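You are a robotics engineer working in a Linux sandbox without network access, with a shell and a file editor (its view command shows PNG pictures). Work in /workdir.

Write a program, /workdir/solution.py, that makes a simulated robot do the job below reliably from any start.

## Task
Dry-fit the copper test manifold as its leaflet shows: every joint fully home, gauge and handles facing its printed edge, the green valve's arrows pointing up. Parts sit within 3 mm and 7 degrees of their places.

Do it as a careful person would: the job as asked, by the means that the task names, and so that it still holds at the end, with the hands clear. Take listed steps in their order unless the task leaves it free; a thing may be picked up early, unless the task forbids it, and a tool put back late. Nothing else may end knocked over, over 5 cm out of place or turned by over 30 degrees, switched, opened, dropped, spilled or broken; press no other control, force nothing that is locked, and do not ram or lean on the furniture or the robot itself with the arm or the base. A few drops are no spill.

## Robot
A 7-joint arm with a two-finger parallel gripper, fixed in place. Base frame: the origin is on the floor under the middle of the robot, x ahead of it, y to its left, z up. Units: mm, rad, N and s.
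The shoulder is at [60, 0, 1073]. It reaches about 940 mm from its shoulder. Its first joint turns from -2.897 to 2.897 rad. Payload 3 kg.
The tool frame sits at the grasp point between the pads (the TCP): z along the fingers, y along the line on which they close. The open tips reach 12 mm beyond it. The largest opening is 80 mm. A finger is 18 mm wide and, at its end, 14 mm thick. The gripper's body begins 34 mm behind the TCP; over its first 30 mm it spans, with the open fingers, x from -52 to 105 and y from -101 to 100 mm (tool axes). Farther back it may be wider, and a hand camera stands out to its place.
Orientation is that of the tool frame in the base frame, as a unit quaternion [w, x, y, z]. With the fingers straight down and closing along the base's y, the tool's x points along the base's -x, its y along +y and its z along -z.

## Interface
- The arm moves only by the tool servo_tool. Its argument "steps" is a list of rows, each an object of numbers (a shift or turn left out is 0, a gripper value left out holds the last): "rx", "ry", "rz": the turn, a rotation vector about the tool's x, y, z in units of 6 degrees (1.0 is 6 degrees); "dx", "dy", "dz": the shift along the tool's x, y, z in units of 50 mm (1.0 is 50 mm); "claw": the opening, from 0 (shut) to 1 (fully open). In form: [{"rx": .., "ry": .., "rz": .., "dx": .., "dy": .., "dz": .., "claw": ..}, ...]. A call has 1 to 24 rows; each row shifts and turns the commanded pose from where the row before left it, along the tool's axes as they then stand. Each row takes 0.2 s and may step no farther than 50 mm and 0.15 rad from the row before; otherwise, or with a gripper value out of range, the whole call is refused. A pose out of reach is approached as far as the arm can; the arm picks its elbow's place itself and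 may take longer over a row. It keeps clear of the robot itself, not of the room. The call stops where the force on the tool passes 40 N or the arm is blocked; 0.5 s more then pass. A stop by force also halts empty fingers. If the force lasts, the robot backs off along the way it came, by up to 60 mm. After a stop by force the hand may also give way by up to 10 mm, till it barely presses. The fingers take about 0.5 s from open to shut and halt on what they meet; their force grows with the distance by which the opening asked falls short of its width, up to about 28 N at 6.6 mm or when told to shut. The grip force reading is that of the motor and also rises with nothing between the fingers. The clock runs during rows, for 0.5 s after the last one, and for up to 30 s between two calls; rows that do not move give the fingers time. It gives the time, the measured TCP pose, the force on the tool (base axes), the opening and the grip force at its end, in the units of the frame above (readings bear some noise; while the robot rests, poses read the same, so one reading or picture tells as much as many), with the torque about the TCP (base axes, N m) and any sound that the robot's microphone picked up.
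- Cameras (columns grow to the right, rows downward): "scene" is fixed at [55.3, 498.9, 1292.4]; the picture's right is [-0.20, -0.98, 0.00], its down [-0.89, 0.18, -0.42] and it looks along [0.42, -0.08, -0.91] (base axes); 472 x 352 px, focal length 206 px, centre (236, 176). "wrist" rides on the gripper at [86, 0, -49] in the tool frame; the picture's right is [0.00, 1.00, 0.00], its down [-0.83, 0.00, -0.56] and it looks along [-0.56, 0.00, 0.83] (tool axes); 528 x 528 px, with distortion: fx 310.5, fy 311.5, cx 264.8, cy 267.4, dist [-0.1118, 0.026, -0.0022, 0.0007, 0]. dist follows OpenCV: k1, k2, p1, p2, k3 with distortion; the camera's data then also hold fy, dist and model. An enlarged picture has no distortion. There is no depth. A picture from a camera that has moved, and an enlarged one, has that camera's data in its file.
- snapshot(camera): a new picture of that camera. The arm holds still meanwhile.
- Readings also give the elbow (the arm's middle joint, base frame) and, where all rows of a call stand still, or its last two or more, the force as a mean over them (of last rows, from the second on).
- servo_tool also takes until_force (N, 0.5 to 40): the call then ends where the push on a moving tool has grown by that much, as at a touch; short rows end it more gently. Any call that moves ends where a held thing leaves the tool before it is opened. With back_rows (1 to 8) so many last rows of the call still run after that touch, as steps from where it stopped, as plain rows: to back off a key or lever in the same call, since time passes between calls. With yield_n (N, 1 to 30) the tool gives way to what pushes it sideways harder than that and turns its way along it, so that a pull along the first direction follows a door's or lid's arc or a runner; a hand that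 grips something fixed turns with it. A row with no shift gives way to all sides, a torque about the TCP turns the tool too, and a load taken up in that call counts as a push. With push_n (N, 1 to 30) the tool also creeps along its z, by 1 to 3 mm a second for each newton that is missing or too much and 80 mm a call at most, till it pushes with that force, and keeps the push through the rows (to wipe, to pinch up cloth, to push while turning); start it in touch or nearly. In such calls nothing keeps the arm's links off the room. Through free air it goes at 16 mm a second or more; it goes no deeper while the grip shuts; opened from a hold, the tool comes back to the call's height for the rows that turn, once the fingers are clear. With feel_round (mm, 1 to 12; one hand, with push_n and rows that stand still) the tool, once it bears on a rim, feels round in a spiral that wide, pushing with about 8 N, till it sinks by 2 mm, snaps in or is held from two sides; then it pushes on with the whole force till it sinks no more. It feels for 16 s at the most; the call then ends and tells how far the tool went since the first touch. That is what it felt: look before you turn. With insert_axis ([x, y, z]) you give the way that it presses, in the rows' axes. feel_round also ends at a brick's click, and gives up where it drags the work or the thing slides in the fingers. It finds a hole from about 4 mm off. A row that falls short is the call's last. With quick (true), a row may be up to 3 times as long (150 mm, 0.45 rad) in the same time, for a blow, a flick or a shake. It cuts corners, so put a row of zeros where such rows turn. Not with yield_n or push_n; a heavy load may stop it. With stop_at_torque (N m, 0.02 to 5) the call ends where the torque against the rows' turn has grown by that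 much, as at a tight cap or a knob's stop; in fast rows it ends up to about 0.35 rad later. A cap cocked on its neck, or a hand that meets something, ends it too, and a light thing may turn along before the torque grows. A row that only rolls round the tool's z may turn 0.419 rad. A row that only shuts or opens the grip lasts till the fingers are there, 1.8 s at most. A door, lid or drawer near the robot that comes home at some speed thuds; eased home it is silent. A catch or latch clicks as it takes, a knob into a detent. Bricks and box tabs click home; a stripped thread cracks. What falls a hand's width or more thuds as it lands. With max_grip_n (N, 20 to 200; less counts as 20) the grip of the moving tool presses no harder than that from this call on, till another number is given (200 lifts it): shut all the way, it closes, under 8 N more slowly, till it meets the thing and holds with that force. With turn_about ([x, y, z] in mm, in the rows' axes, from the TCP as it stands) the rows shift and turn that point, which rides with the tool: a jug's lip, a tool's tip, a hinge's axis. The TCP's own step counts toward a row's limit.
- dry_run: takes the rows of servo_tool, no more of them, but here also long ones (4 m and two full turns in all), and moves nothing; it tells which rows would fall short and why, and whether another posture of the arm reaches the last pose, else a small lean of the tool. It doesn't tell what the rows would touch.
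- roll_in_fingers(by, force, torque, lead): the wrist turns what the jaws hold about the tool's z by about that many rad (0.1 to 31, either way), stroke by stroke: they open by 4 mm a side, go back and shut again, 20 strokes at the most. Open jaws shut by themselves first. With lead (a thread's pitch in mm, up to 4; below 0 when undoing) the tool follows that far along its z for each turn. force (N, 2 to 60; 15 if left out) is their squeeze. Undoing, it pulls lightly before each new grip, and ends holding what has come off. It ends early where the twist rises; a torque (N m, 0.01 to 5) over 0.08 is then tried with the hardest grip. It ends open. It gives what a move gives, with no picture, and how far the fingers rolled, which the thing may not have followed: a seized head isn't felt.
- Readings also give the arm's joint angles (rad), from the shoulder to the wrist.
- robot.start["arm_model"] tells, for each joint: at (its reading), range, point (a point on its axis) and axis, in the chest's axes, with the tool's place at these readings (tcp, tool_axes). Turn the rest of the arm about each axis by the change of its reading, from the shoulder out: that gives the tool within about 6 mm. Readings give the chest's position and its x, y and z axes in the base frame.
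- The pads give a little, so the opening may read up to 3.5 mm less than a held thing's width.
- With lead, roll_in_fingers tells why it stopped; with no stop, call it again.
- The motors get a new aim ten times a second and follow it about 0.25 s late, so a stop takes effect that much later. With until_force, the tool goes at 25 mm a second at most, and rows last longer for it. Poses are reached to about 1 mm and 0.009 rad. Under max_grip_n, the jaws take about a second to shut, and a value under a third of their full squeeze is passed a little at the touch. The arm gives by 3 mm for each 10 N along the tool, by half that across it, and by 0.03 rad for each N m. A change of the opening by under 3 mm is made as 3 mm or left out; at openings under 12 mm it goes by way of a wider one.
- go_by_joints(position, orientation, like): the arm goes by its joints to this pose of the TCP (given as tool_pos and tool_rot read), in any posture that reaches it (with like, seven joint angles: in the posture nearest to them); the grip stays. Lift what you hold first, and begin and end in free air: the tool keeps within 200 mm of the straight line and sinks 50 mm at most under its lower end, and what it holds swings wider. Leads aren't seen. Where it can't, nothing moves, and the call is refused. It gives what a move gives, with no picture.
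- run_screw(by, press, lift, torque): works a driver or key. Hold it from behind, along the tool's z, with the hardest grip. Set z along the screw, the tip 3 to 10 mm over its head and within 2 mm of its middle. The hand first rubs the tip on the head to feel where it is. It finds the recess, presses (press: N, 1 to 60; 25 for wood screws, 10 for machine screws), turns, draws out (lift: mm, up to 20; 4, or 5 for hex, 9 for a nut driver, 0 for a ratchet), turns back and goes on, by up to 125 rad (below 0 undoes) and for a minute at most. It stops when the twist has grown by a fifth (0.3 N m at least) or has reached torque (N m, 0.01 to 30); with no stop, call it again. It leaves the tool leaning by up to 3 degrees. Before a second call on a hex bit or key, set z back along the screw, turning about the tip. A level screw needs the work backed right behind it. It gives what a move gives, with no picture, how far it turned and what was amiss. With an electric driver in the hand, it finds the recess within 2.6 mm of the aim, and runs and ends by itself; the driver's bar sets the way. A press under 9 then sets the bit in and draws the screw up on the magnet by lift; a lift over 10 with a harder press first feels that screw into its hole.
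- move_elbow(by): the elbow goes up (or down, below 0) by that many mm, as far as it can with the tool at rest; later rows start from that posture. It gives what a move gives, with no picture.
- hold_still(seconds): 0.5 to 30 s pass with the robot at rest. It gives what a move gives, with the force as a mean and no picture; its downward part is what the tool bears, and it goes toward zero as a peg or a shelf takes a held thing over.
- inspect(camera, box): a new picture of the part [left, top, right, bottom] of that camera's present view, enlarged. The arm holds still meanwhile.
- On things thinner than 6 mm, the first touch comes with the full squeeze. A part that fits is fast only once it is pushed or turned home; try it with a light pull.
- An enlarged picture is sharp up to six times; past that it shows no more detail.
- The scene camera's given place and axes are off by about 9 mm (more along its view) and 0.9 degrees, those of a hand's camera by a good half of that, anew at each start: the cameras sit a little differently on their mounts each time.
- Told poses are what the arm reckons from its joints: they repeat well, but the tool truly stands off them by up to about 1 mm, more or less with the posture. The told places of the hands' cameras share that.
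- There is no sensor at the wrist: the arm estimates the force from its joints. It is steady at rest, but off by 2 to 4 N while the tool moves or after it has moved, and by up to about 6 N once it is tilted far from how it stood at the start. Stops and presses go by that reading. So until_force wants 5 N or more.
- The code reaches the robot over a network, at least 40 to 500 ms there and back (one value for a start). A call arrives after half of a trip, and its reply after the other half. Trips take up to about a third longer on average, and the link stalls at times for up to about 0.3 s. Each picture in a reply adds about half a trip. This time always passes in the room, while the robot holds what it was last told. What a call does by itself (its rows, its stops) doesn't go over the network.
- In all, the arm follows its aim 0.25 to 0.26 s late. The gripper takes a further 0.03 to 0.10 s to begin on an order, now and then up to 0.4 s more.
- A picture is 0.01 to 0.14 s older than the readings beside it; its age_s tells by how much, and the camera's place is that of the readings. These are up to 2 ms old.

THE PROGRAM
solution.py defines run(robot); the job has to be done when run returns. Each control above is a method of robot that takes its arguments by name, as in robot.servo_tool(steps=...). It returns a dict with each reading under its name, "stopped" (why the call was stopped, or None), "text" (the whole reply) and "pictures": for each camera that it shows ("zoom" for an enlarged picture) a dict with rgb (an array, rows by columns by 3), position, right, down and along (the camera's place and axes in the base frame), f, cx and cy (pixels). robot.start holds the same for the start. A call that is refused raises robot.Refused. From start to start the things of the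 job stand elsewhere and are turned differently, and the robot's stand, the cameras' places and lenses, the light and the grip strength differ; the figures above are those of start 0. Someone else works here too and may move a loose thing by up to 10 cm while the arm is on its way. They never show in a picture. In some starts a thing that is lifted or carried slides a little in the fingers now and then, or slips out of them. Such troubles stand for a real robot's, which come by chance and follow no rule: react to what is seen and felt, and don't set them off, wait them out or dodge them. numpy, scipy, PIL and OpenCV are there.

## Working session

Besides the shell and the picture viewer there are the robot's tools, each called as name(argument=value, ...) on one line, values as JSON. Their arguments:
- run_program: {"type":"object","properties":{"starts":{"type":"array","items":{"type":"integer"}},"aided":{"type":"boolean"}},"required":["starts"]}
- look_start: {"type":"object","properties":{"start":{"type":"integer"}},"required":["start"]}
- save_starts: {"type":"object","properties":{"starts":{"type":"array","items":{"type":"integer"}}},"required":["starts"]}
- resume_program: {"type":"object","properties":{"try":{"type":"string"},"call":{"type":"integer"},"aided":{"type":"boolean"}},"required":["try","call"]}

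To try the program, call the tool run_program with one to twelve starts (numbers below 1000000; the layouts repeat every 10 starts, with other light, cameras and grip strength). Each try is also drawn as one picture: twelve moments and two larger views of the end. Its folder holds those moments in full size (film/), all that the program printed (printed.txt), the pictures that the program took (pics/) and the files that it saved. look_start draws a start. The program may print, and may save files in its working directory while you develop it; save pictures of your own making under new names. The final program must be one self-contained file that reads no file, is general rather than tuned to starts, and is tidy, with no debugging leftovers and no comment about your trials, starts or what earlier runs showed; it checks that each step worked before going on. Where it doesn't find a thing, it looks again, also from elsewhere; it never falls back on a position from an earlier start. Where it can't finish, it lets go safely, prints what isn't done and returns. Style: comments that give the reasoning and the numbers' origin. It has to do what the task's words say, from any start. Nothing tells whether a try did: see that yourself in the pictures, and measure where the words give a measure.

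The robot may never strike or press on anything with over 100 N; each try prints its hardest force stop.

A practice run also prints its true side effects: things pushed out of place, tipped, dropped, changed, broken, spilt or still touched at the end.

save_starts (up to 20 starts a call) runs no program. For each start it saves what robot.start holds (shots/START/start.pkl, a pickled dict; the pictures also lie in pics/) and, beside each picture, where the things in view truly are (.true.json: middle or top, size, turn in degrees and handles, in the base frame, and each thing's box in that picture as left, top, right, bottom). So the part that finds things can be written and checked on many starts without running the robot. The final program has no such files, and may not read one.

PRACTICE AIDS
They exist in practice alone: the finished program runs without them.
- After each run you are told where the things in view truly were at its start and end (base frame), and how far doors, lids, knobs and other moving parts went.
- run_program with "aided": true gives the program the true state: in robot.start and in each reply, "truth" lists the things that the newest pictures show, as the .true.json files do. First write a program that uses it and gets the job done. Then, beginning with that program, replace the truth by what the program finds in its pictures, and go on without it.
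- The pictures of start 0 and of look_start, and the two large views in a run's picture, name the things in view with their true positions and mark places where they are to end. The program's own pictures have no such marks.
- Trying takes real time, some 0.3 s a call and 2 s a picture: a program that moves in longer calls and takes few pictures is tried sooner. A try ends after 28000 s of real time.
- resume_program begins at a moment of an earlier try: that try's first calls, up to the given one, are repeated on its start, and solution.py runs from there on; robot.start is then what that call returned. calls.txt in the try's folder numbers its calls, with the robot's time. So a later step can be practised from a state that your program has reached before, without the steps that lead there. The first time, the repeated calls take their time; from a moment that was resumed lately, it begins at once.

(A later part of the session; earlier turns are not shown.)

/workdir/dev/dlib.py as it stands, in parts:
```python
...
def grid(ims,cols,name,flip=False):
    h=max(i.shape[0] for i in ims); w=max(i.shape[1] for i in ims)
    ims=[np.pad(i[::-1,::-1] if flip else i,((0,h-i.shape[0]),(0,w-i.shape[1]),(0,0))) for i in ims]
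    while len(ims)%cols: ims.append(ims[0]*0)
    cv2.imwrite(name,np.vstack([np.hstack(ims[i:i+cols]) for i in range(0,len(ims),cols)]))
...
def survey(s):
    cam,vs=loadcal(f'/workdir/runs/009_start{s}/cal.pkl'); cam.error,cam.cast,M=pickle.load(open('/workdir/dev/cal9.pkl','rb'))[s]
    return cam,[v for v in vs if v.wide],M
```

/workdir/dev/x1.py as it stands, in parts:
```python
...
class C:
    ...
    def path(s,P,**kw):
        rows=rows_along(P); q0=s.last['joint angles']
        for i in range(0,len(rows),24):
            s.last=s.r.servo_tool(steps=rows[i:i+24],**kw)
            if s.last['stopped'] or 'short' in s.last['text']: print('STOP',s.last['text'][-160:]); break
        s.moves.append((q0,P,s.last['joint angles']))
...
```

```bash
cd /workdir && cat src/e_search.py src/f_scene.py
```

```text
# ----------------------------------------------------------------------------- finding things

RANDOM = np.random.default_rng(0)


def sphere(n):
    """Directions spread evenly by the golden angle."""
    z, turn = 1 - (2 * np.arange(n) + 1) / n, np.arange(n) * np.pi * (3 - np.sqrt(5))
    return np.column_stack([np.sqrt(1 - z * z) * np.cos(turn), np.sqrt(1 - z * z) * np.sin(turn), z])


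DIRECTIONS = sphere(120)    # about 18 degrees apart, which moves a pipe's outline by 1 % of its radius


def looks_of(kind, faces=110, edges=90):
    """What a kind shows toward each direction: points on its faces with their colours and the
    area that each stands for, and points on its edges with their tangents and share of length."""
    if kind.looks is None:
        shape, looks = kind.shape, []
        corners = np.vstack([s.corners for s in shape.solids]) - shape.centre
        colours = np.array([s.colour for s in shape.solids])
        for direction in DIRECTIONS:
            eye, R = shape.centre + 30 * shape.reach * direction, frame_along(direction)
            low, high = (corners @ R).min(0)[:2], (corners @ R).max(0)[:2]
            grid = np.stack(np.meshgrid(*np.linspace(low, high, 36).T), -1).reshape(-1, 2)
            cell = (high - low) / 35
            rays = shape.centre + (grid + RANDOM.uniform(-0.5, 0.5, grid.shape) * cell) @ R[:, :2].T - eye
            t = shape.entries(eye, rays)
            hits = np.flatnonzero(np.isfinite(t.min(0)))
            i = hits[np.linspace(0, len(hits) - 1, faces).astype(int)]
            pitch = shape.reach / 25
            points, tangents = shape.edges(eye, pitch)
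            j = np.linspace(0, len(points) - 1, edges).astype(int)
            seen = np.linalg.norm(np.cross(tangents[j], direction), axis=1)
            looks.append((eye + rays[i] * t.min(0)[i, None], colours[t.argmin(0)[i]],
                          len(hits) * cell.prod() / faces, points[j], tangents[j],
                          seen * len(points) * pitch / edges))
        kind.looks = [np.array(column, int if k == 1 else np.float32) for k, column in enumerate(zip(*looks))]
    return kind.looks


class Evidence:
    """One view, ready to judge guesses. A pixel speaks for a guess as far as it fits the guess's
    colour better than that of what is already known to be there."""

    def __init__(self, view, known):
        self.view, self.clear = view, view.clear()
        self.fits = view.colours()
        self.depth, colour = view.render(known)
        expected = np.take_along_axis(self.fits, np.where(colour < 0, GREY, colour)[None], 0)
        self.gain = (self.fits - np.maximum(expected, 0.35)) * self.clear
        self.gain[ANY] = 0
        self.grain = view.grain() * self.clear
        self.depth = np.where(self.clear > 0, self.depth, 0)
        self.blurred = {}

    def maps(self, kind, blur):
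        """The maps of gain and grain, blurred by so many pixels."""
        colours = tuple(sorted({s.colour for s in kind.shape.solids}))
        if (colours, blur) not in self.blurred:
            gain = np.zeros_like(self.gain)
            for c in colours:
                gain[c] = cv2.GaussianBlur(self.gain[c], (0, 0), blur)
            # Blur spreads a thin edge out, so it's raised again.
            grain = [cv2.GaussianBlur(g, (0, 0), blur) * np.hypot(1, blur / 1.5) for g in self.grain]
            self.blurred[colours, blur] = gain.reshape(len(gain), -1), [g.ravel() for g in grain]
        return self.blurred[colours, blur]

    def spots(self, P, points, slack):
        """The pixels (flat index and u, v) of each guess's points, and whether they're in sight."""
        uvw = points @ np.swapaxes(P[:, :, :3], 1, 2) + P[:, None, :, 3]
        depth = np.maximum(uvw[..., 2], 1)
        u, v = uvw[..., 0] / depth, uvw[..., 1] / depth
        width, height = self.view.size
        inside = (u > 0) & (u < width - 1) & (v > 0) & (v < height - 1) & (depth > 20)
        index = np.where(inside, (v + 0.5).astype(np.int32) * width + (u + 0.5).astype(np.int32), 0)
        return index, u, v, inside & (depth < self.depth.ravel()[index] + slack)

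    def facing(self, kind, poses):
        toward = ((self.view.eye - poses[:, :3, 3])[:, None] @ poses[:, :3, :3])[:, 0] - kind.shape.centre
        bins = (toward @ DIRECTIONS.T).argmax(1)
        return [column[bins] for column in looks_of(kind)], (self.view.matrix @ poses).astype(np.float32)

    def score(self, kind, poses, blur):
        """The area (mm^2) that speaks for each pose; an edge counts as a strip a twelfth of the
        thing's reach wide, and a missing one counts against it."""
        (faces, colours, area, edges, tangents, length), P = self.facing(kind, poses)
        gain, grain = self.maps(kind, blur)
        index, _, _, seen = self.spots(P, faces, 3 + blur)
        score = area * (gain[colours, index] * seen).sum(1)
        index, u, v, seen = self.spots(P, edges, 3 + blur)
        step = tangents @ np.swapaxes(P[:, :, :3], 1, 2)
        du, dv = step[..., 0] - u * step[..., 2], step[..., 1] - v * step[..., 2]
        match = ((dv * dv - du * du) * grain[0][index] - 2 * du * dv * grain[1][index]) / (du * du + dv * dv + 1e-9)
        return score + kind.shape.reach / 12 * ((np.minimum(match, 1) - 0.25) * seen * length).sum(1)

    def tally(self, thing):
        """Of the thing's coloured faces: the share that is in sight, and the share that is in
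        sight and has the right colour."""
        (faces, colours, *_), P = self.facing(thing.kind, thing.pose[None])
        index, _, _, seen = self.spots(P, faces, 3)
        counts = (colours != GREY) & (colours != ANY)
        fit = self.fits.reshape(len(self.fits), -1)[colours, index]
        return np.array([(seen & counts).sum(), (fit * (seen & counts)).sum()]) / max(counts.sum(), 8)


def search(kind, sheets, guesses, penalty, flat=False, keep=24):
    """The best pose near any of the guesses, and its score. The best guesses breed: each is
    replaced by its best random neighbour, while the blur and the steps shrink together. Steps
    go by the pixel, so the sheets' scale sets how far the search reaches."""
    centre = kind.shape.centre
    pixel = 1 / np.mean([sheet.view.scale(apply(guesses[0], centre)) for sheet in sheets])

    def judge(poses, blur):
        return np.mean([sheet.score(kind, poses, blur) for sheet in sheets], 0) - penalty(kind, poses)

    scores = judge(guesses, 3.0)
    for blur in (3.0, 2.0, 1.3, 0.8):
        best = np.argsort(-scores)[:keep]
        guesses, keep = guesses[best], max(keep // 2, 3)
        for shrink in (1.0, 0.7, 0.5):
            poses = np.repeat(guesses, 14, 0)
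            step = RANDOM.normal(0, blur * pixel * shrink, (len(poses), 6)) * ([1, 1, 0, 0, 0, 1] if flat else 1)
            step *= RANDOM.random(step.shape) < 0.6
            step[::14] = 0
            R, middle = rot(step[:, 3:] * 2 / kind.shape.reach) @ poses[:, :3, :3], apply(poses, centre[None])[:, 0]
            poses = pose(R, middle + step[:, :3] - R @ centre)
            scores = judge(poses, blur).reshape(-1, 14)
            guesses, scores = poses[np.arange(len(scores)) * 14 + scores.argmax(1)], scores.max(1)
    return guesses[scores.argmax()], scores.max()


def outline_in(view, kind, known, pitch):
    """A function from a pose to the kind's edges that this view shows."""
    depth = np.where(view.clear() > 0, view.render(known)[0], 0)
    depth = cv2.erode(np.minimum(depth, 1e4).astype(np.float32), np.ones((3, 3), np.uint8))

    def outline(T):
        points, tangents = kind.shape.edges(apply(inverse(T), view.eye), pitch)
        local = apply(inverse(view.pose) @ T, points)
        seen = local[:, 2] < sample(depth, view.pixels(local)) + 4
        return points[seen], tangents[seen]
    return outline


def polish(thing, views, known, prior, spreads):
    """Lays the thing's edges on those in the views. `prior` holds how far it may shift along the
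    base's axes and turn about them. Gives the new thing, the errors and the share of edges met."""
    kind, centre = thing.kind, thing.centre

    def moved(x):
        return pose(p=centre) @ nudge(x) @ pose(p=-centre) @ thing.pose

    sights = []
    for view in views:
        view = view.around(centre, kind.shape.reach + 8, min(view.scale(centre), 4.0))
        outline = outline_in(view, kind, known, max(1.5, kind.shape.reach / 50))
        sights.append(Sight(view, lambda x, outline=outline: outline(moved(x)),
                            lambda x, into=inverse(view.pose): into @ moved(x)))
    x, errors, met = align(sights, np.zeros(6), prior, spreads)
    return Thing(kind, moved(x)), errors, met


def volume(sheets, colours, frame, low, high, pitch):
    """For each colour, its mean gain over the views at the points of a box in a frame, as an
    array by z, y and x. It's high only where the views agree that something new is there."""
    count = np.maximum(((np.array(high) - low) / pitch).astype(int), 1)
    total = np.zeros((len(colours) + 1,) + tuple(count[::-1]), np.float32)
    for sheet in sheets:
        maps = [*np.maximum(sheet.gain[colours], -0.3), sheet.clear.astype(np.float32)]
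        maps = [cv2.merge(maps[i:i + 4]) for i in range(0, len(maps), 4)]
        P = sheet.view.matrix @ frame @ pose(np.eye(3) * pitch, low)
        u, v = np.meshgrid(np.arange(count[0]), np.arange(count[1]))
        for k in range(count[2]):
            H = np.column_stack([P[:, 0], P[:, 1], P[:, 3] + k * P[:, 2]])
            ahead = H[2, 0] * u + H[2, 1] * v + H[2, 2] > 50
            layer = np.dstack([cv2.warpPerspective(m, H, tuple(count[:2]), flags=cv2.WARP_INVERSE_MAP) for m in maps])
            total[:, k] += np.moveaxis(layer, 2, 0) * ahead
    return total[:-1] / np.maximum(total[-1], 2.5)


def peaks(field, frame, low, pitch, least):
    """The field's local maxima as (value, point in the base frame), the highest first."""
    field = ndimage.gaussian_filter(field, 0.8)
    where = np.argwhere((field == ndimage.maximum_filter(field, 5)) & (field > least))
    found = zip(field[tuple(where.T)], apply(frame, low + where[:, ::-1] * pitch))
    return sorted(found, key=lambda peak: -peak[0])


def guesses_at(kind, seeds, n, turns):
    """Poses with these turns that put a point of the kind's mark colour on one of the seeds."""
    marked = [s for s in kind.shape.solids if s.colour == kind.mark]
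    points = np.vstack([(s.surface(max(4, kind.shape.reach / 20)) * 0.7 + 0.3 * s.corners.mean(0)) for s in marked])
    anchors = points[RANDOM.integers(len(points), size=n)]
    return pose(turns, np.array(seeds)[RANDOM.integers(len(seeds), size=n)] - (turns @ anchors[..., None])[..., 0])


def any_heading(n):
    return rot(np.outer(RANDOM.uniform(-np.pi, np.pi, n), Z))


# ----------------------------------------------------------------------------- the scene

MARKS = [BLUE, RED, GREEN, BLACK, COPPER, BRASS]    # the rarest colours first
FREE = np.array([3, 3, 3, 0.1, 0.1, 0.1])           # how far polishing may move a part
FLAT = np.array([6, 6, 1e-3, 1e-5, 1e-5, 0.03])     # and a thing that stands on the bench


class Scene:
    """What is known of the bench: the manifold, the furniture round it, and the parts."""

    def __init__(self, manifold):
        self.manifold, self.furniture, self.loose, self.fitted = manifold, [], [], []

    @property
    def bench(self):
        return self.manifold.pose[2, 3]

    def things(self, without=()):
        return [t for t in [self.manifold] + self.furniture + self.fitted + self.loose if t not in without]

    def floor(self, points):
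        """The height of the bench, board or plate under each point."""
        height = np.full(points.shape[:-1], self.bench)
        for thing in [self.manifold] + [t for t in self.furniture if t.kind is not LEAFLET]:
            slab = thing.kind.shape.solids[0]
            local = apply(inverse(thing.pose), points)
            height[(np.abs(local[..., :2]) < slab.half[:2] - 3).all(-1)] += 18
        return height

    def sinking(self, kind, poses):
        """A score's penalty for reaching into what the part stands on."""
        skin = kind.shape.skin(12)
        points = apply(poses, skin[::len(skin) // 40 + 1])
        return 60 * np.maximum((self.floor(points) - points[..., 2]).max(1) - 1.5, 0)

    def find_furniture(self, views):
        """The two boards and the leaflet; they're in the hand's way and hide parts."""
        small = [view.resized(0.4) for view in views]
        for kind, low, high in ((PIPE_BOARD, (-520, -300, 18), (520, 200, 20)),
                                (FITTINGS_BOARD, (-520, -300, 18), (520, 200, 20)),
                                (LEAFLET, (-350, 100, 30), (350, 400, 130))):
            sheets = [Evidence(view, self.things()) for view in small]
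            field = volume(sheets, [kind.mark], self.manifold.pose, low, high, 10)[0]
            seeds = apply(self.manifold.pose, low + np.argwhere(field > 0.25)[:, ::-1] * 10)
            if len(seeds) < 30:
                continue
            sheets = [s for s in sheets if s.view.sees(seeds).mean() > 0.1]
            guesses = guesses_at(kind, seeds, 3000, any_heading(3000))
            guesses[:, 2, 3] = self.bench
            found, score = search(kind, sheets, guesses, lambda *_: 0, flat=True, keep=32)
            options = [polish(Thing(kind, T), views, self.things(), FLAT, (4, 2, 1))
                       for T in [found, found @ pose(rot(Z * np.pi))][:1 if kind is LEAFLET else 2]]
            if score > 0:
                self.furniture.append(max(options, key=lambda option: option[2])[0])

    def identify(self, seed, kinds, views, known):
        """The part that best explains the colour at the seed, with its score; None if none fits."""
        views = sorted((v for v in views if v.sees(seed)), key=lambda v: -v.scale(seed))[:6]
        if len(views) < 2:
            return None
        radius = max(kind.shape.reach for kind in kinds) * 1.6 + 10
        sheets = [Evidence(view.around(seed, radius, 0.9), known) for view in views]
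        options = []
        for kind in kinds:
            # Parts mostly stand or lie level, so half of the guesses do.
            level = rot(np.outer(RANDOM.integers(4, size=300), X) * np.pi / 2) @ rot(
                np.outer(RANDOM.integers(4, size=300), Z) * np.pi / 2)
            turns = np.vstack([any_heading(300) @ kind.standing, any_heading(300) @ level,
                               Rotation.random(400, random_state=RANDOM).as_matrix()])
            found, score = search(kind, sheets, guesses_at(kind, [seed], 1000, turns), self.sinking)
            options.append((score, Thing(kind, found)))
        score, thing = max(options, key=lambda option: option[0])
        seen, right = np.sum([sheet.tally(thing) for sheet in sheets], 0)
        thing.note = (round(score), round(seen, 1), round(right / max(seen, 1e-3), 2), [round(o[0]) for o in options])
        if score < 60 or seen < 0.8 or right < 0.5 * seen:
            return None
        return score, thing

    def find_parts(self, views, low=(-750, -380, 6), high=(750, 330, 130)):
        """Adds the parts that the views show in this box of the manifold's frame, and that aren't
        known yet. Each find explains its pixels away, so that nothing is counted twice."""
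        frame, finds, tried = self.manifold.pose, [], []
        for _ in range(2):
            known = self.things() + [thing for _, thing in finds]
            sheets = [Evidence(view.resized(0.6), known) for view in views]
            fields, before = volume(sheets, MARKS, frame, low, high, 4), len(finds)
            for colour, field in zip(MARKS, fields):
                kinds = [k for k in STOCK if k.mark == colour and self.lacking(k) > 0]
                for value, seed in peaks(field, frame, low, 4, 0.1)[:40] if kinds else []:
                    known = self.things() + [thing for _, thing in finds]
                    if min(t.distance(seed) for t in known if t.kind.mark != WOOD) < 5 or any(
                            c == colour and np.linalg.norm(seed - p) < 20 for c, p in tried):
                        continue
                    found = self.identify(seed, kinds, views, known)
                    if found:
                        finds.append(found)
                        found[1].note += (round(value, 2),)
                    else:
                        tried.append((colour, seed))
            if len(finds) == before:
                break
        self.finds, self.tried = finds, tried
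        for _, thing in sorted(finds, key=lambda find: -find[0]):
            if self.lacking(thing.kind) > 0:
                self.loose.append(thing)

    def lacking(self, kind):
        return STOCK[kind] - sum(thing.kind is kind for thing in self.loose + self.fitted)
```

```bash
cd /workdir && cat dev/dlib.py dev/t.py dev/t2.py dev/truth.py dev/x1.py
```

```text
import pickle,json,glob,sys,time
for _f in sorted(glob.glob('/workdir/src/*.py')): exec(compile(open(_f).read(),_f,'exec'))
np.set_printoptions(suppress=True,precision=2,linewidth=170)
def draw(view,pts,im=None,s=2,col=(0,255,0),cam=False):
    if im is None: im=cv2.resize(view.rgb[:,:,::-1],None,fx=s,fy=s,interpolation=cv2.INTER_CUBIC)
    uv=view.pixels(pts) if cam else view.project(pts)
    for u in uv[view.inside(uv)]:
        cv2.circle(im,tuple(int(round(c)) for c in ((u+0.5)*s-0.5)*4),3,col,-1,cv2.LINE_AA,2)
    return im
def grid(ims,cols,name,flip=False):
    h=max(i.shape[0] for i in ims); w=max(i.shape[1] for i in ims)
    ims=[np.pad(i[::-1,::-1] if flip else i,((0,h-i.shape[0]),(0,w-i.shape[1]),(0,0))) for i in ims]
    while len(ims)%cols: ims.append(ims[0]*0)
    cv2.imwrite(name,np.vstack([np.hstack(ims[i:i+cols]) for i in range(0,len(ims),cols)]))
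CAM = pose([[0, -.8266, -.5627], [1, 0, 0], [0, -.5627, .8266]], [85.9, 0, -48.3])
def loadcal(f,cam=None):
    cam=cam or Camera(CAM); vs=[]
    for tag,p,R,w,q,pic in pickle.load(open(f,'rb')):
        v=cam.take(pic,w); v.tag=tag; v.q=q; v.wide=pic.get('dist') is not None; vs.append(v)
    return cam,vs
def freefit(views,build,x0,prior,spreads,pitch=1.5,occl=None,rounds=3,verbose=False):
    """build(x,view)->(shape,T camera-from-model); dimensions may depend on x"""
    x=np.array(x0,float); x0=x.copy(); prior=np.array(prior,float)
    for spread in spreads:
      for _ in range(rounds):
        H=np.diag(1/prior**2); g=(x0-x)/prior**2; res=[]
        for v in views:
            def pts(x):
                sh,T=build(x,v); eye=inverse(T)[:3,3]
                f=[s.edges(eye,pitch) for s in sh.solids]
                return sh,T,eye,np.vstack([a for a,b in f]),np.vstack([b for a,b in f])
            sh,T,eye,P,Tn=pts(x)
            aside=0.05*unit(np.cross(P-eye,Tn))
            seen=~(sh.hides(eye,P+aside)&sh.hides(eye,P-aside))
            seen&=v.inside(v.pixels(apply(T,P)),4)
            if occl: seen&=~occl(v,apply(T,P))
            if seen.sum()<5: continue
            uv=v.pixels(apply(T,P[seen])); al=unit(v.pixels(apply(T,P[seen]+0.2*Tn[seen]))-uv); n=np.column_stack([-al[:,1],al[:,0]])
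            scale=v.K[0,0]/apply(T,P[seen])[:,2].mean(); width=max(spread*scale,0.8)
            off,w=Sight(v,None,None).nearest_edges(uv,n,width)
            res.append(np.median(np.abs(off[w>0.5]))/scale if (w>0.5).any() else np.nan)
            w=w/(1+(off/(0.7*width))**2)**2/max(0.6*scale,1.5)**2
            J=np.zeros((len(uv),len(x)))
            for i in range(len(x)):
                if prior[i]<1e-5: continue
                for sg in (1,-1):
                    d=np.zeros(len(x)); d[i]=sg*prior[i]*1e-4
                    _,T2,_,P2,_=pts(x+d)
                    if len(P2)==len(P):
                        J[:,i]=((v.pixels(apply(T2,P2[seen]))-uv)*n).sum(1)/d[i]; break
            J[np.abs(J).max(1)>1e4]=0
            H+=J.T@(J*w[:,None]); g+=J.T@(w*off)
        C=np.linalg.inv(H); x+=C@g
      if verbose: print(spread,x,np.array(res))
    return x,np.sqrt(np.diag(C)),np.array(res)
def six(x): return pose(rot(x[3:6]),x[:3])
def ortho(v,O,u,w,ur,wr,s=6,step=10,marks=None):
    """metric picture of the plane through O with axes u (right), w (up)"""
    U=np.arange(ur[0],ur[1],1/s); W=np.arange(wr[1],wr[0],-1/s)
    P=np.array(O,float)+U[None,:,None]*u+W[:,None,None]*w
    im=np.ascontiguousarray(sample(v.rgb,v.project(P))[:,:,::-1]); ov=im.copy()
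    for a in range(int(np.ceil(ur[0]/step))*step,int(ur[1])+1,step):
        x=int(round((a-ur[0])*s)); cv2.line(ov,(x,0),(x,len(W)),(255,255,0),1); cv2.putText(im,str(a),(x+1,len(W)-3),0,0.33,(0,255,255),1);cv2.putText(ov,str(a),(x+1,len(W)-3),0,0.33,(0,255,255),1)
    for a in range(int(np.ceil(wr[0]/step))*step,int(wr[1])+1,step):
        y=int(round((wr[1]-a)*s)); cv2.line(ov,(0,y),(len(U),y),(255,255,0),1); cv2.putText(im,str(a),(1,y-2),0,0.33,(0,255,255),1);cv2.putText(ov,str(a),(1,y-2),0,0.33,(0,255,255),1)
    return cv2.addWeighted(im,0.65,ov,0.35,0)
def loadpic(f,m):
    j=json.load(open(f+'.json')); j['rgb']=cv2.imread(f+'.png')[:,:,::-1].copy(); return j
def survey(s):
    cam,vs=loadcal(f'/workdir/runs/009_start{s}/cal.pkl'); cam.error,cam.cast,M=pickle.load(open('/workdir/dev/cal9.pkl','rb'))[s]
    return cam,[v for v in vs if v.wide],M
import sys; sys.path.insert(0,'/workdir/dev')
from dlib import *
def cast(cam,vs):
    t=np.vstack([v.tint()[::4,::4].reshape(-1,2) for v in vs if v.wide]); H,e0,e1=np.histogram2d(t[:,0],t[:,1],60,[[-.15,.15]]*2); H=ndimage.gaussian_filter(H,1.5); i,j=np.unravel_index(H.argmax(),H.shape); cam.cast=np.array([e0[i],e1[j]])+.0025
def shrink(v,k):
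    size=(v.size*k).astype(int); g=size/v.size; move=np.eye(3); move[:2]=np.column_stack([np.diag(g),0.5*g-0.5])
    return View(v.camera,cv2.resize(v.rgb,tuple(size),interpolation=cv2.INTER_AREA),move@v.K,v.told,cv2.resize(v.usable,tuple(size),interpolation=cv2.INTER_NEAREST),v.opening)
def pad_edges(w):
    P,T=[],[]
    for s in (1,-1):
        h=w/2; a,z0,z1,t,tf=8.35,-5.62,10.11,9.5,8.09
        for A,B in (((a,h+3,z1),(a,h+t-1,z1)),((-a,h+3,z0),(-a,h+tf-1,z0)),((a,h+t,z0+1),(a,h+t,z1-1)),((1-a,h+tf,z0),(a-1,h+tf,z0))):
            A,B=np.array(A)*[1,s,1],np.array(B)*[1,s,1]; n=int(np.linalg.norm(B-A)/0.6); P.append(np.linspace(A,B,n)); T.append(np.tile(unit(B-A),(n,1)))
    return np.vstack(P),np.vstack(T)
if __name__=='__main__':
  out={}
  for s in range(10,20):
    cam,vs=loadcal(f'/workdir/runs/009_start{s}/cal.pkl'); cast(cam,vs); ws=[v for v in vs if v.wide]
    t=time.time()
    sheets=[Evidence(shrink(v,0.4),[]) for v in ws]
    low=np.array([-400,-700,730+30]); f=volume(sheets,[COPPER],np.eye(4),low,[1000,1000,730+45],6)
    pk=peaks(f[0],np.eye(4),low,6,0.15); seeds=[p for _,p in pk]
    use=[sh for sh in sheets if sh.view.sees(np.array(seeds)).mean()>0.35]
    g=guesses_at(MANIFOLD,seeds,6000,any_heading(6000)); g[:,2,3]=730
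    T,sc=search(MANIFOLD,use,g,lambda k,p:0,flat=True,keep=48); t1=time.time()-t
    M=Thing(MANIFOLD,T)
    def place(x): return shifted(pose(rot(Z*x[9]))@pose(T[:3,:3]),T[:3,3]+x[6:9])
    sights=[]
    for v in ws:
        if v.sees(M.skin(20)).mean()<0.3: continue
        o=outline_in(v,MANIFOLD,[],5)
        sights.append(Sight(v,lambda x,o=o:(setattr(cam,'error',nudge(x)),o(place(x)))[1],lambda x,v=v:inverse(v.told@nudge(x))@place(x)))
    prior=[6,6,6,.012,.012,.012,15,15,10,.05]
    x,e,met=align(sights,np.zeros(10),prior,[8,5,3,2,1,0.6]); x1=x.copy(); cam.error=nudge(x)
    pads=[Sight(v,lambda x,v=v:pad_edges(v.opening),lambda x:inverse(CAM@nudge(x))) for v in vs if not v.wide]
    x,e,met2=align(sights+pads,x,prior,[2,1.2,0.6,0.3]); cam.error=nudge(x)
    print(s,len(seeds),len(use),int(sc),round(t1,1),round(time.time()-t,1),x1[:3],x[:3],x[3:6]*1000,place(x)[:3,3],round(np.degrees(heading(place(x)[:3,0])),1),round(met,2),round(met2,2),e[:3])
    out[s]=(cam.error,cam.cast,place(x))
  pickle.dump(out,open('/workdir/dev/cal9.pkl','wb'))
import sys; sys.path.insert(0,'/workdir/dev')
from dlib import *
from truth import truth
cv2.setNumThreads(1)
for s in map(int,sys.argv[2:]):
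    cam,ws,M=survey(s); t=time.time()
    sc=Scene(Thing(MANIFOLD,shifted(M,Z*0.6))); sc.find_furniture(ws); t1=time.time()-t
    sc.find_parts(ws); tr=truth(s)
    print('START',s,round(t1),round(time.time()-t),len(sc.loose),'tried',len(sc.tried),[(f.kind.name[:4],*apply(inverse(M),f.pose[:3,3])[:2].round().astype(int).tolist(),round(np.degrees(heading((inverse(M)@f.pose)[:3,0])))) for f in sc.furniture])
    for _,th in sc.finds:
        c=min((o for o in tr if o[0]==th.kind.name),key=lambda o:np.linalg.norm(th.centre-o[1]),default=None)
        d=th.centre-c[1]; tilt=np.degrees(angle_between(th.pose[:3,2],Z)); 
        if len(th.kind.same)>1 and th.kind is not BEND: tilt=min(tilt,180-tilt)
        ct=min(c[3],180-c[3]) if len(th.kind.same)>1 else c[3]
        bad=np.linalg.norm(d)>4 or abs(tilt-ct)>8
        if np.linalg.norm(d)<15: tr=[o for o in tr if o is not c]+[(c[0],np.array(c[1])+1e-3,999,c[3])]
        if bad or th not in sc.loose or sys.argv[1]=='v': print('  ','+' if th in sc.loose else '-',th.kind.name,th.centre.round(),d.round(1) if np.linalg.norm(d)<30 else 'FALSE',round(tilt),c[3],*th.note)
    for o in tr:
        if o[2]!=999: print('   MISSED',o)
    pickle.dump(([(f.kind.name,f.pose) for f in sc.furniture],[(f.kind.name,f.pose) for f in sc.loose]),open(f'/workdir/dev/scene{s}.pkl','wb'))
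import json
NAMES={'short copper riser':'short riser','medium copper riser':'medium riser','long copper riser':'long riser','blue ball cock':'ball cock','wheel valve':'wheel valve','check valve':'check valve','hose tail':'hose tail','air silencer':'silencer','manifold gauge':'gauge','return bend':'return bend'}
def truth(s):
    out=[]
    for k in (s%10,s%10+10):
        for c in ('scene','wrist'):
            for t in json.load(open(f'/workdir/shots/{k}/pics/000_{c}.true.json'))['things']:
                if t['name'] in NAMES and not any(NAMES[t['name']]==o[0] and sum(abs(a-b) for a,b in zip(o[1],t['centre']))<8 for o in out): out.append((NAMES[t['name']],t['centre'],t['yaw'],t['tilt']))
    return out
import pickle
CAM = pose([[0, -.8266, -.5627], [1, 0, 0], [0, -.5627, .8266]], [85.9, 0, -48.3])
class C:
    def __init__(s,robot): s.r=robot; s.last=robot.start; s.ch=Chain(robot.start); s.log=[]; s.mount=Mount(); s.moves=[]
    @property
    def T(s):
        w,x,y,z=s.last['tool_rot']; return pose(Rotation.from_quat([x,y,z,w]).as_matrix(),s.last['tool_pos'])
    def path(s,P,**kw):
        rows=rows_along(P); q0=s.last['joint angles']
        for i in range(0,len(rows),24):
            s.last=s.r.servo_tool(steps=rows[i:i+24],**kw)
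            if s.last['stopped'] or 'short' in s.last['text']: print('STOP',s.last['text'][-160:]); break
        s.moves.append((q0,P,s.last['joint angles']))
    def arc(s,T): s.path(s.ch.arc(s.T,T,27))
    def joints(s,T):
        q,room=s.ch.postures(T[None]); x,y,z,w=Rotation.from_matrix(T[:3,:3]).as_quat()
        t=s.last['t']; s.last=s.r.go_by_joints(position=T[:3,3].tolist(),orientation=[w,x,y,z],like=q[0].tolist())
        print('joints',q[0].round(2),s.last['joint angles'],round(s.last['t']-t,1),(s.T[:3,3]-T[:3,3]).round(1))
    def pic(s,tag,box=None):
        r=s.r.inspect(camera='wrist',box=[int(b) for b in box]) if box is not None else s.r.snapshot(camera='wrist')
        p=r['pictures']['zoom' if box is not None else 'wrist']
        s.log.append((tag,s.T[:3,3],s.T[:3,:3],s.last['grip_width'],s.last['joint angles'],p))
    def station(s,az,r,z,pitch):
        R=downward(az,np.radians(55.76-pitch)); eye=np.array([*(s.ch.shoulder[:2]+r*np.array([np.cos(az),np.sin(az)])),z])
        return pose(R,eye-R@CAM[:3,3])
def run(robot):
    a=C(robot)
    az0=np.radians(0 if a.ch.polar(a.T)[0]<9 and AZ(robot)==0 else 45)
    a.path(line(a.T,shifted(a.T,Z*max(0,1070-a.T[2,3])+1)))
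    first=True
    for ring,(r,z,pitch,azs) in enumerate(((300,1110,58,(-55,-33,-11,11,33,55)),(540,1130,82,(50,30,10,-10,-30,-50)))):
        for d in azs:
            T=a.station(az0+np.radians(d),r,z,pitch)
            if first: a.joints(T); a.pic('pads80',[90,264,440,528][:1]+[178,440,528]); first=False
            else: a.arc(T)
            a.pic(f'w{ring}')
    a.last=robot.servo_tool(steps=[{'claw':0.3}]); a.pic('pads24',[165,320,365,520])
    pickle.dump(a.log,open('cal.pkl','wb')); pickle.dump(a.moves,open('moves.pkl','wb'))
def AZ(robot):
    t=np.array([t['centre'] for t in robot.start['truth'] if 'riser' not in t['name'] or 1]); l=[t['centre'] for t in robot.start['truth'] if 'long' in t['name']]
    y=[t['yaw'] for t in robot.start['truth'] if 'long' in t['name'] or 'medium' in t['name']]
    return 0 if y[0]<-70 else 45
```

```bash
cd /workdir && ls runs/009_start14 runs/009_start14/* | head -50; cat runs/009_start14/calls.txt | head -30; cat shots/4/pics/000_scene.true.json | head -c 2500
```

```text
runs/009_start14/cal.pkl
runs/009_start14/calls.txt
runs/009_start14/film.png
runs/009_start14/moves.pkl
runs/009_start14/printed.txt
runs/009_start14/solution.py

runs/009_start14:
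cal.pkl
calls.txt
film
film.png
moves.pkl
pics
printed.txt
solution.py

runs/009_start14/film:
00_0s.png
01_5s.png
02_5s.png
03_12s.png
04_12s.png
05_19s.png
06_19s.png
07_24s.png
08_24s.png
09_30s.png
10_30s.png
11_34s.png

runs/009_start14/pics:
000_scene.json
000_scene.png
000_wrist.json
000_wrist.png
003_zoom.json
003_zoom.png
004_wrist.json
004_wrist.png
007_wrist.json
007_wrist.png
009_wrist.json
009_wrist.png
012_wrist.json
012_wrist.png
014_wrist.json
014_wrist.png
016_wrist.json
016_wrist.png
1 1.2 s servo_tool
2 4.7 s go_by_joints
3 4.9 s inspect
4 5.2 s snapshot
5 7.2 s servo_tool
6 7.4 s snapshot
7 9.4 s servo_tool
8 9.6 s snapshot
9 11.6 s servo_tool
10 11.8 s snapshot
11 13.8 s servo_tool
12 14.0 s snapshot
13 16.4 s servo_tool
14 16.6 s snapshot
15 19.2 s servo_tool
16 19.4 s snapshot
17 21.8 s servo_tool
18 22.0 s snapshot
19 24.4 s servo_tool
20 24.6 s snapshot
21 27.0 s servo_tool
22 27.2 s snapshot
23 29.6 s servo_tool
24 29.8 s snapshot
25 32.2 s servo_tool
26 32.5 s snapshot
27 34.1 s servo_tool
28 34.3 s inspect
{"time_s": 0.0, "things": [{"name": "short copper riser", "centre": [302.0, 476.0, 755.0], "size": [16.0, 16.0, 50.0], "yaw": -6.0, "tilt": 0, "foot_top_z": [730.0, 780.0], "box": [230, 184, 235, 193]}, {"name": "blue ball cock", "centre": [558.0, 29.0, 760.0], "size": [28.0, 46.0, 60.0], "yaw": -57.0, "tilt": 0, "foot_top_z": [730.0, 790.0], "box": [117, 130, 132, 145]}, {"name": "short copper riser", "centre": [1.0, 724.0, 755.0], "size": [16.0, 16.0, 50.0], "yaw": -132.0, "tilt": 0, "foot_top_z": [730.0, 780.0], "box": [334, 195, 347, 203]}, {"name": "manifold gauge", "centre": [509.0, 100.0, 788.0], "size": [50.0, 22.0, 80.0], "yaw": 86.0, "tilt": 0, "foot_top_z": [748.0, 828.0], "box": [130, 130, 147, 147]}, {"name": "medium copper riser",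 "centre": [244.0, 718.0, 785.0], "size": [16.0, 16.0, 75.0], "yaw": -38.0, "tilt": 0, "foot_top_z": [748.0, 823.0], "box": [286, 233, 298, 240]}, {"name": "wheel valve", "centre": [670.0, 144.0, 748.0], "size": [51.0, 73.0, 56.0], "yaw": -107.0, "tilt": 90, "foot_top_z": [715.0, 782.0], "box": [99, 160, 118, 181]}, {"name": "hose tail", "centre": [279.0, 698.0, 755.0], "size": [23.0, 20.0, 50.0], "yaw": 115.0, "tilt": 0, "foot_top_z": [730.0, 780.0], "box": [272, 235, 280, 242]}, {"name": "medium copper riser", "centre": [201.0, 752.0, 785.0], "size": [16.0, 16.0, 75.0], "yaw": -38.0, "tilt": 0, "foot_top_z": [748.0, 823.0], "box": [304, 235, 318, 242]}, {"name": "check valve", "centre": [339.0, 335.0, 759.0], "size": [26.0, 26.0, 58.0], "yaw": 99.0, "tilt": 0, "foot_top_z": [730.0, 788.0], "box": [201, 159, 209, 171]}, {"name": "short copper riser", "centre": [-8.0, 518.0, 755.0], "size": [16.0, 16.0, 50.0], "yaw": -148.0, "tilt": 0, "foot_top_z": [730.0, 780.0], "box": [298, 152, 307, 162]}, {"name": "return bend", "centre": [194.0, 494.0, 763.0], "size": [95.0, 20.0, 66.0], "yaw": 107.0, "tilt": 0, "foot_top_z": [730.0, 796.0], "box": [248, 169, 269, 188]}, {"name": "long copper riser", "centre": [157.0, 785.0, 821.0], "size": [16.0, 16.0, 147.0], "yaw": -38.0, "tilt": 0, "foot_top_z": [748.0, 895.0], "box": [321, 234, 355, 243]}, {"name": "short copper riser", "centre": [288.0, 547.0, 774.0], "size": [16.0, 16.0, 50.0], "yaw": 147.0, "tilt": 0, "foot_top_z": [749.0, 799.0], "box": [244, 196, 250, 204]}, {"name": "blue ball cock", "centre": [391.0, 189.0, 760.0], "size": [28.0, 46.0, 60.0], "yaw": 37.0, "tilt": 0, "foot_top_z": [730.0, 790.0], "box": [171, 139, 184, 152]}, {"name": "short copper riser", "centre":
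```

```bash
cd /workdir && cat > dev/v.py <<'E'
import sys; sys.path.insert(0,'/workdir/dev')
from dlib import *
s=int(sys.argv[1]); cam,ws,M=survey(s)
grid([np.ascontiguousarray(v.rgb[:,:,::-1]) for v in ws],4,'/workdir/view/a.png',flip=True)
im=cv2.imread('/workdir/view/a.png'); cv2.imwrite('/workdir/view/a.png',cv2.resize(im,None,fx=.8,fy=.8,interpolation=cv2.INTER_AREA))
E
python dev/v.py 14
```

```text
(no output)
```

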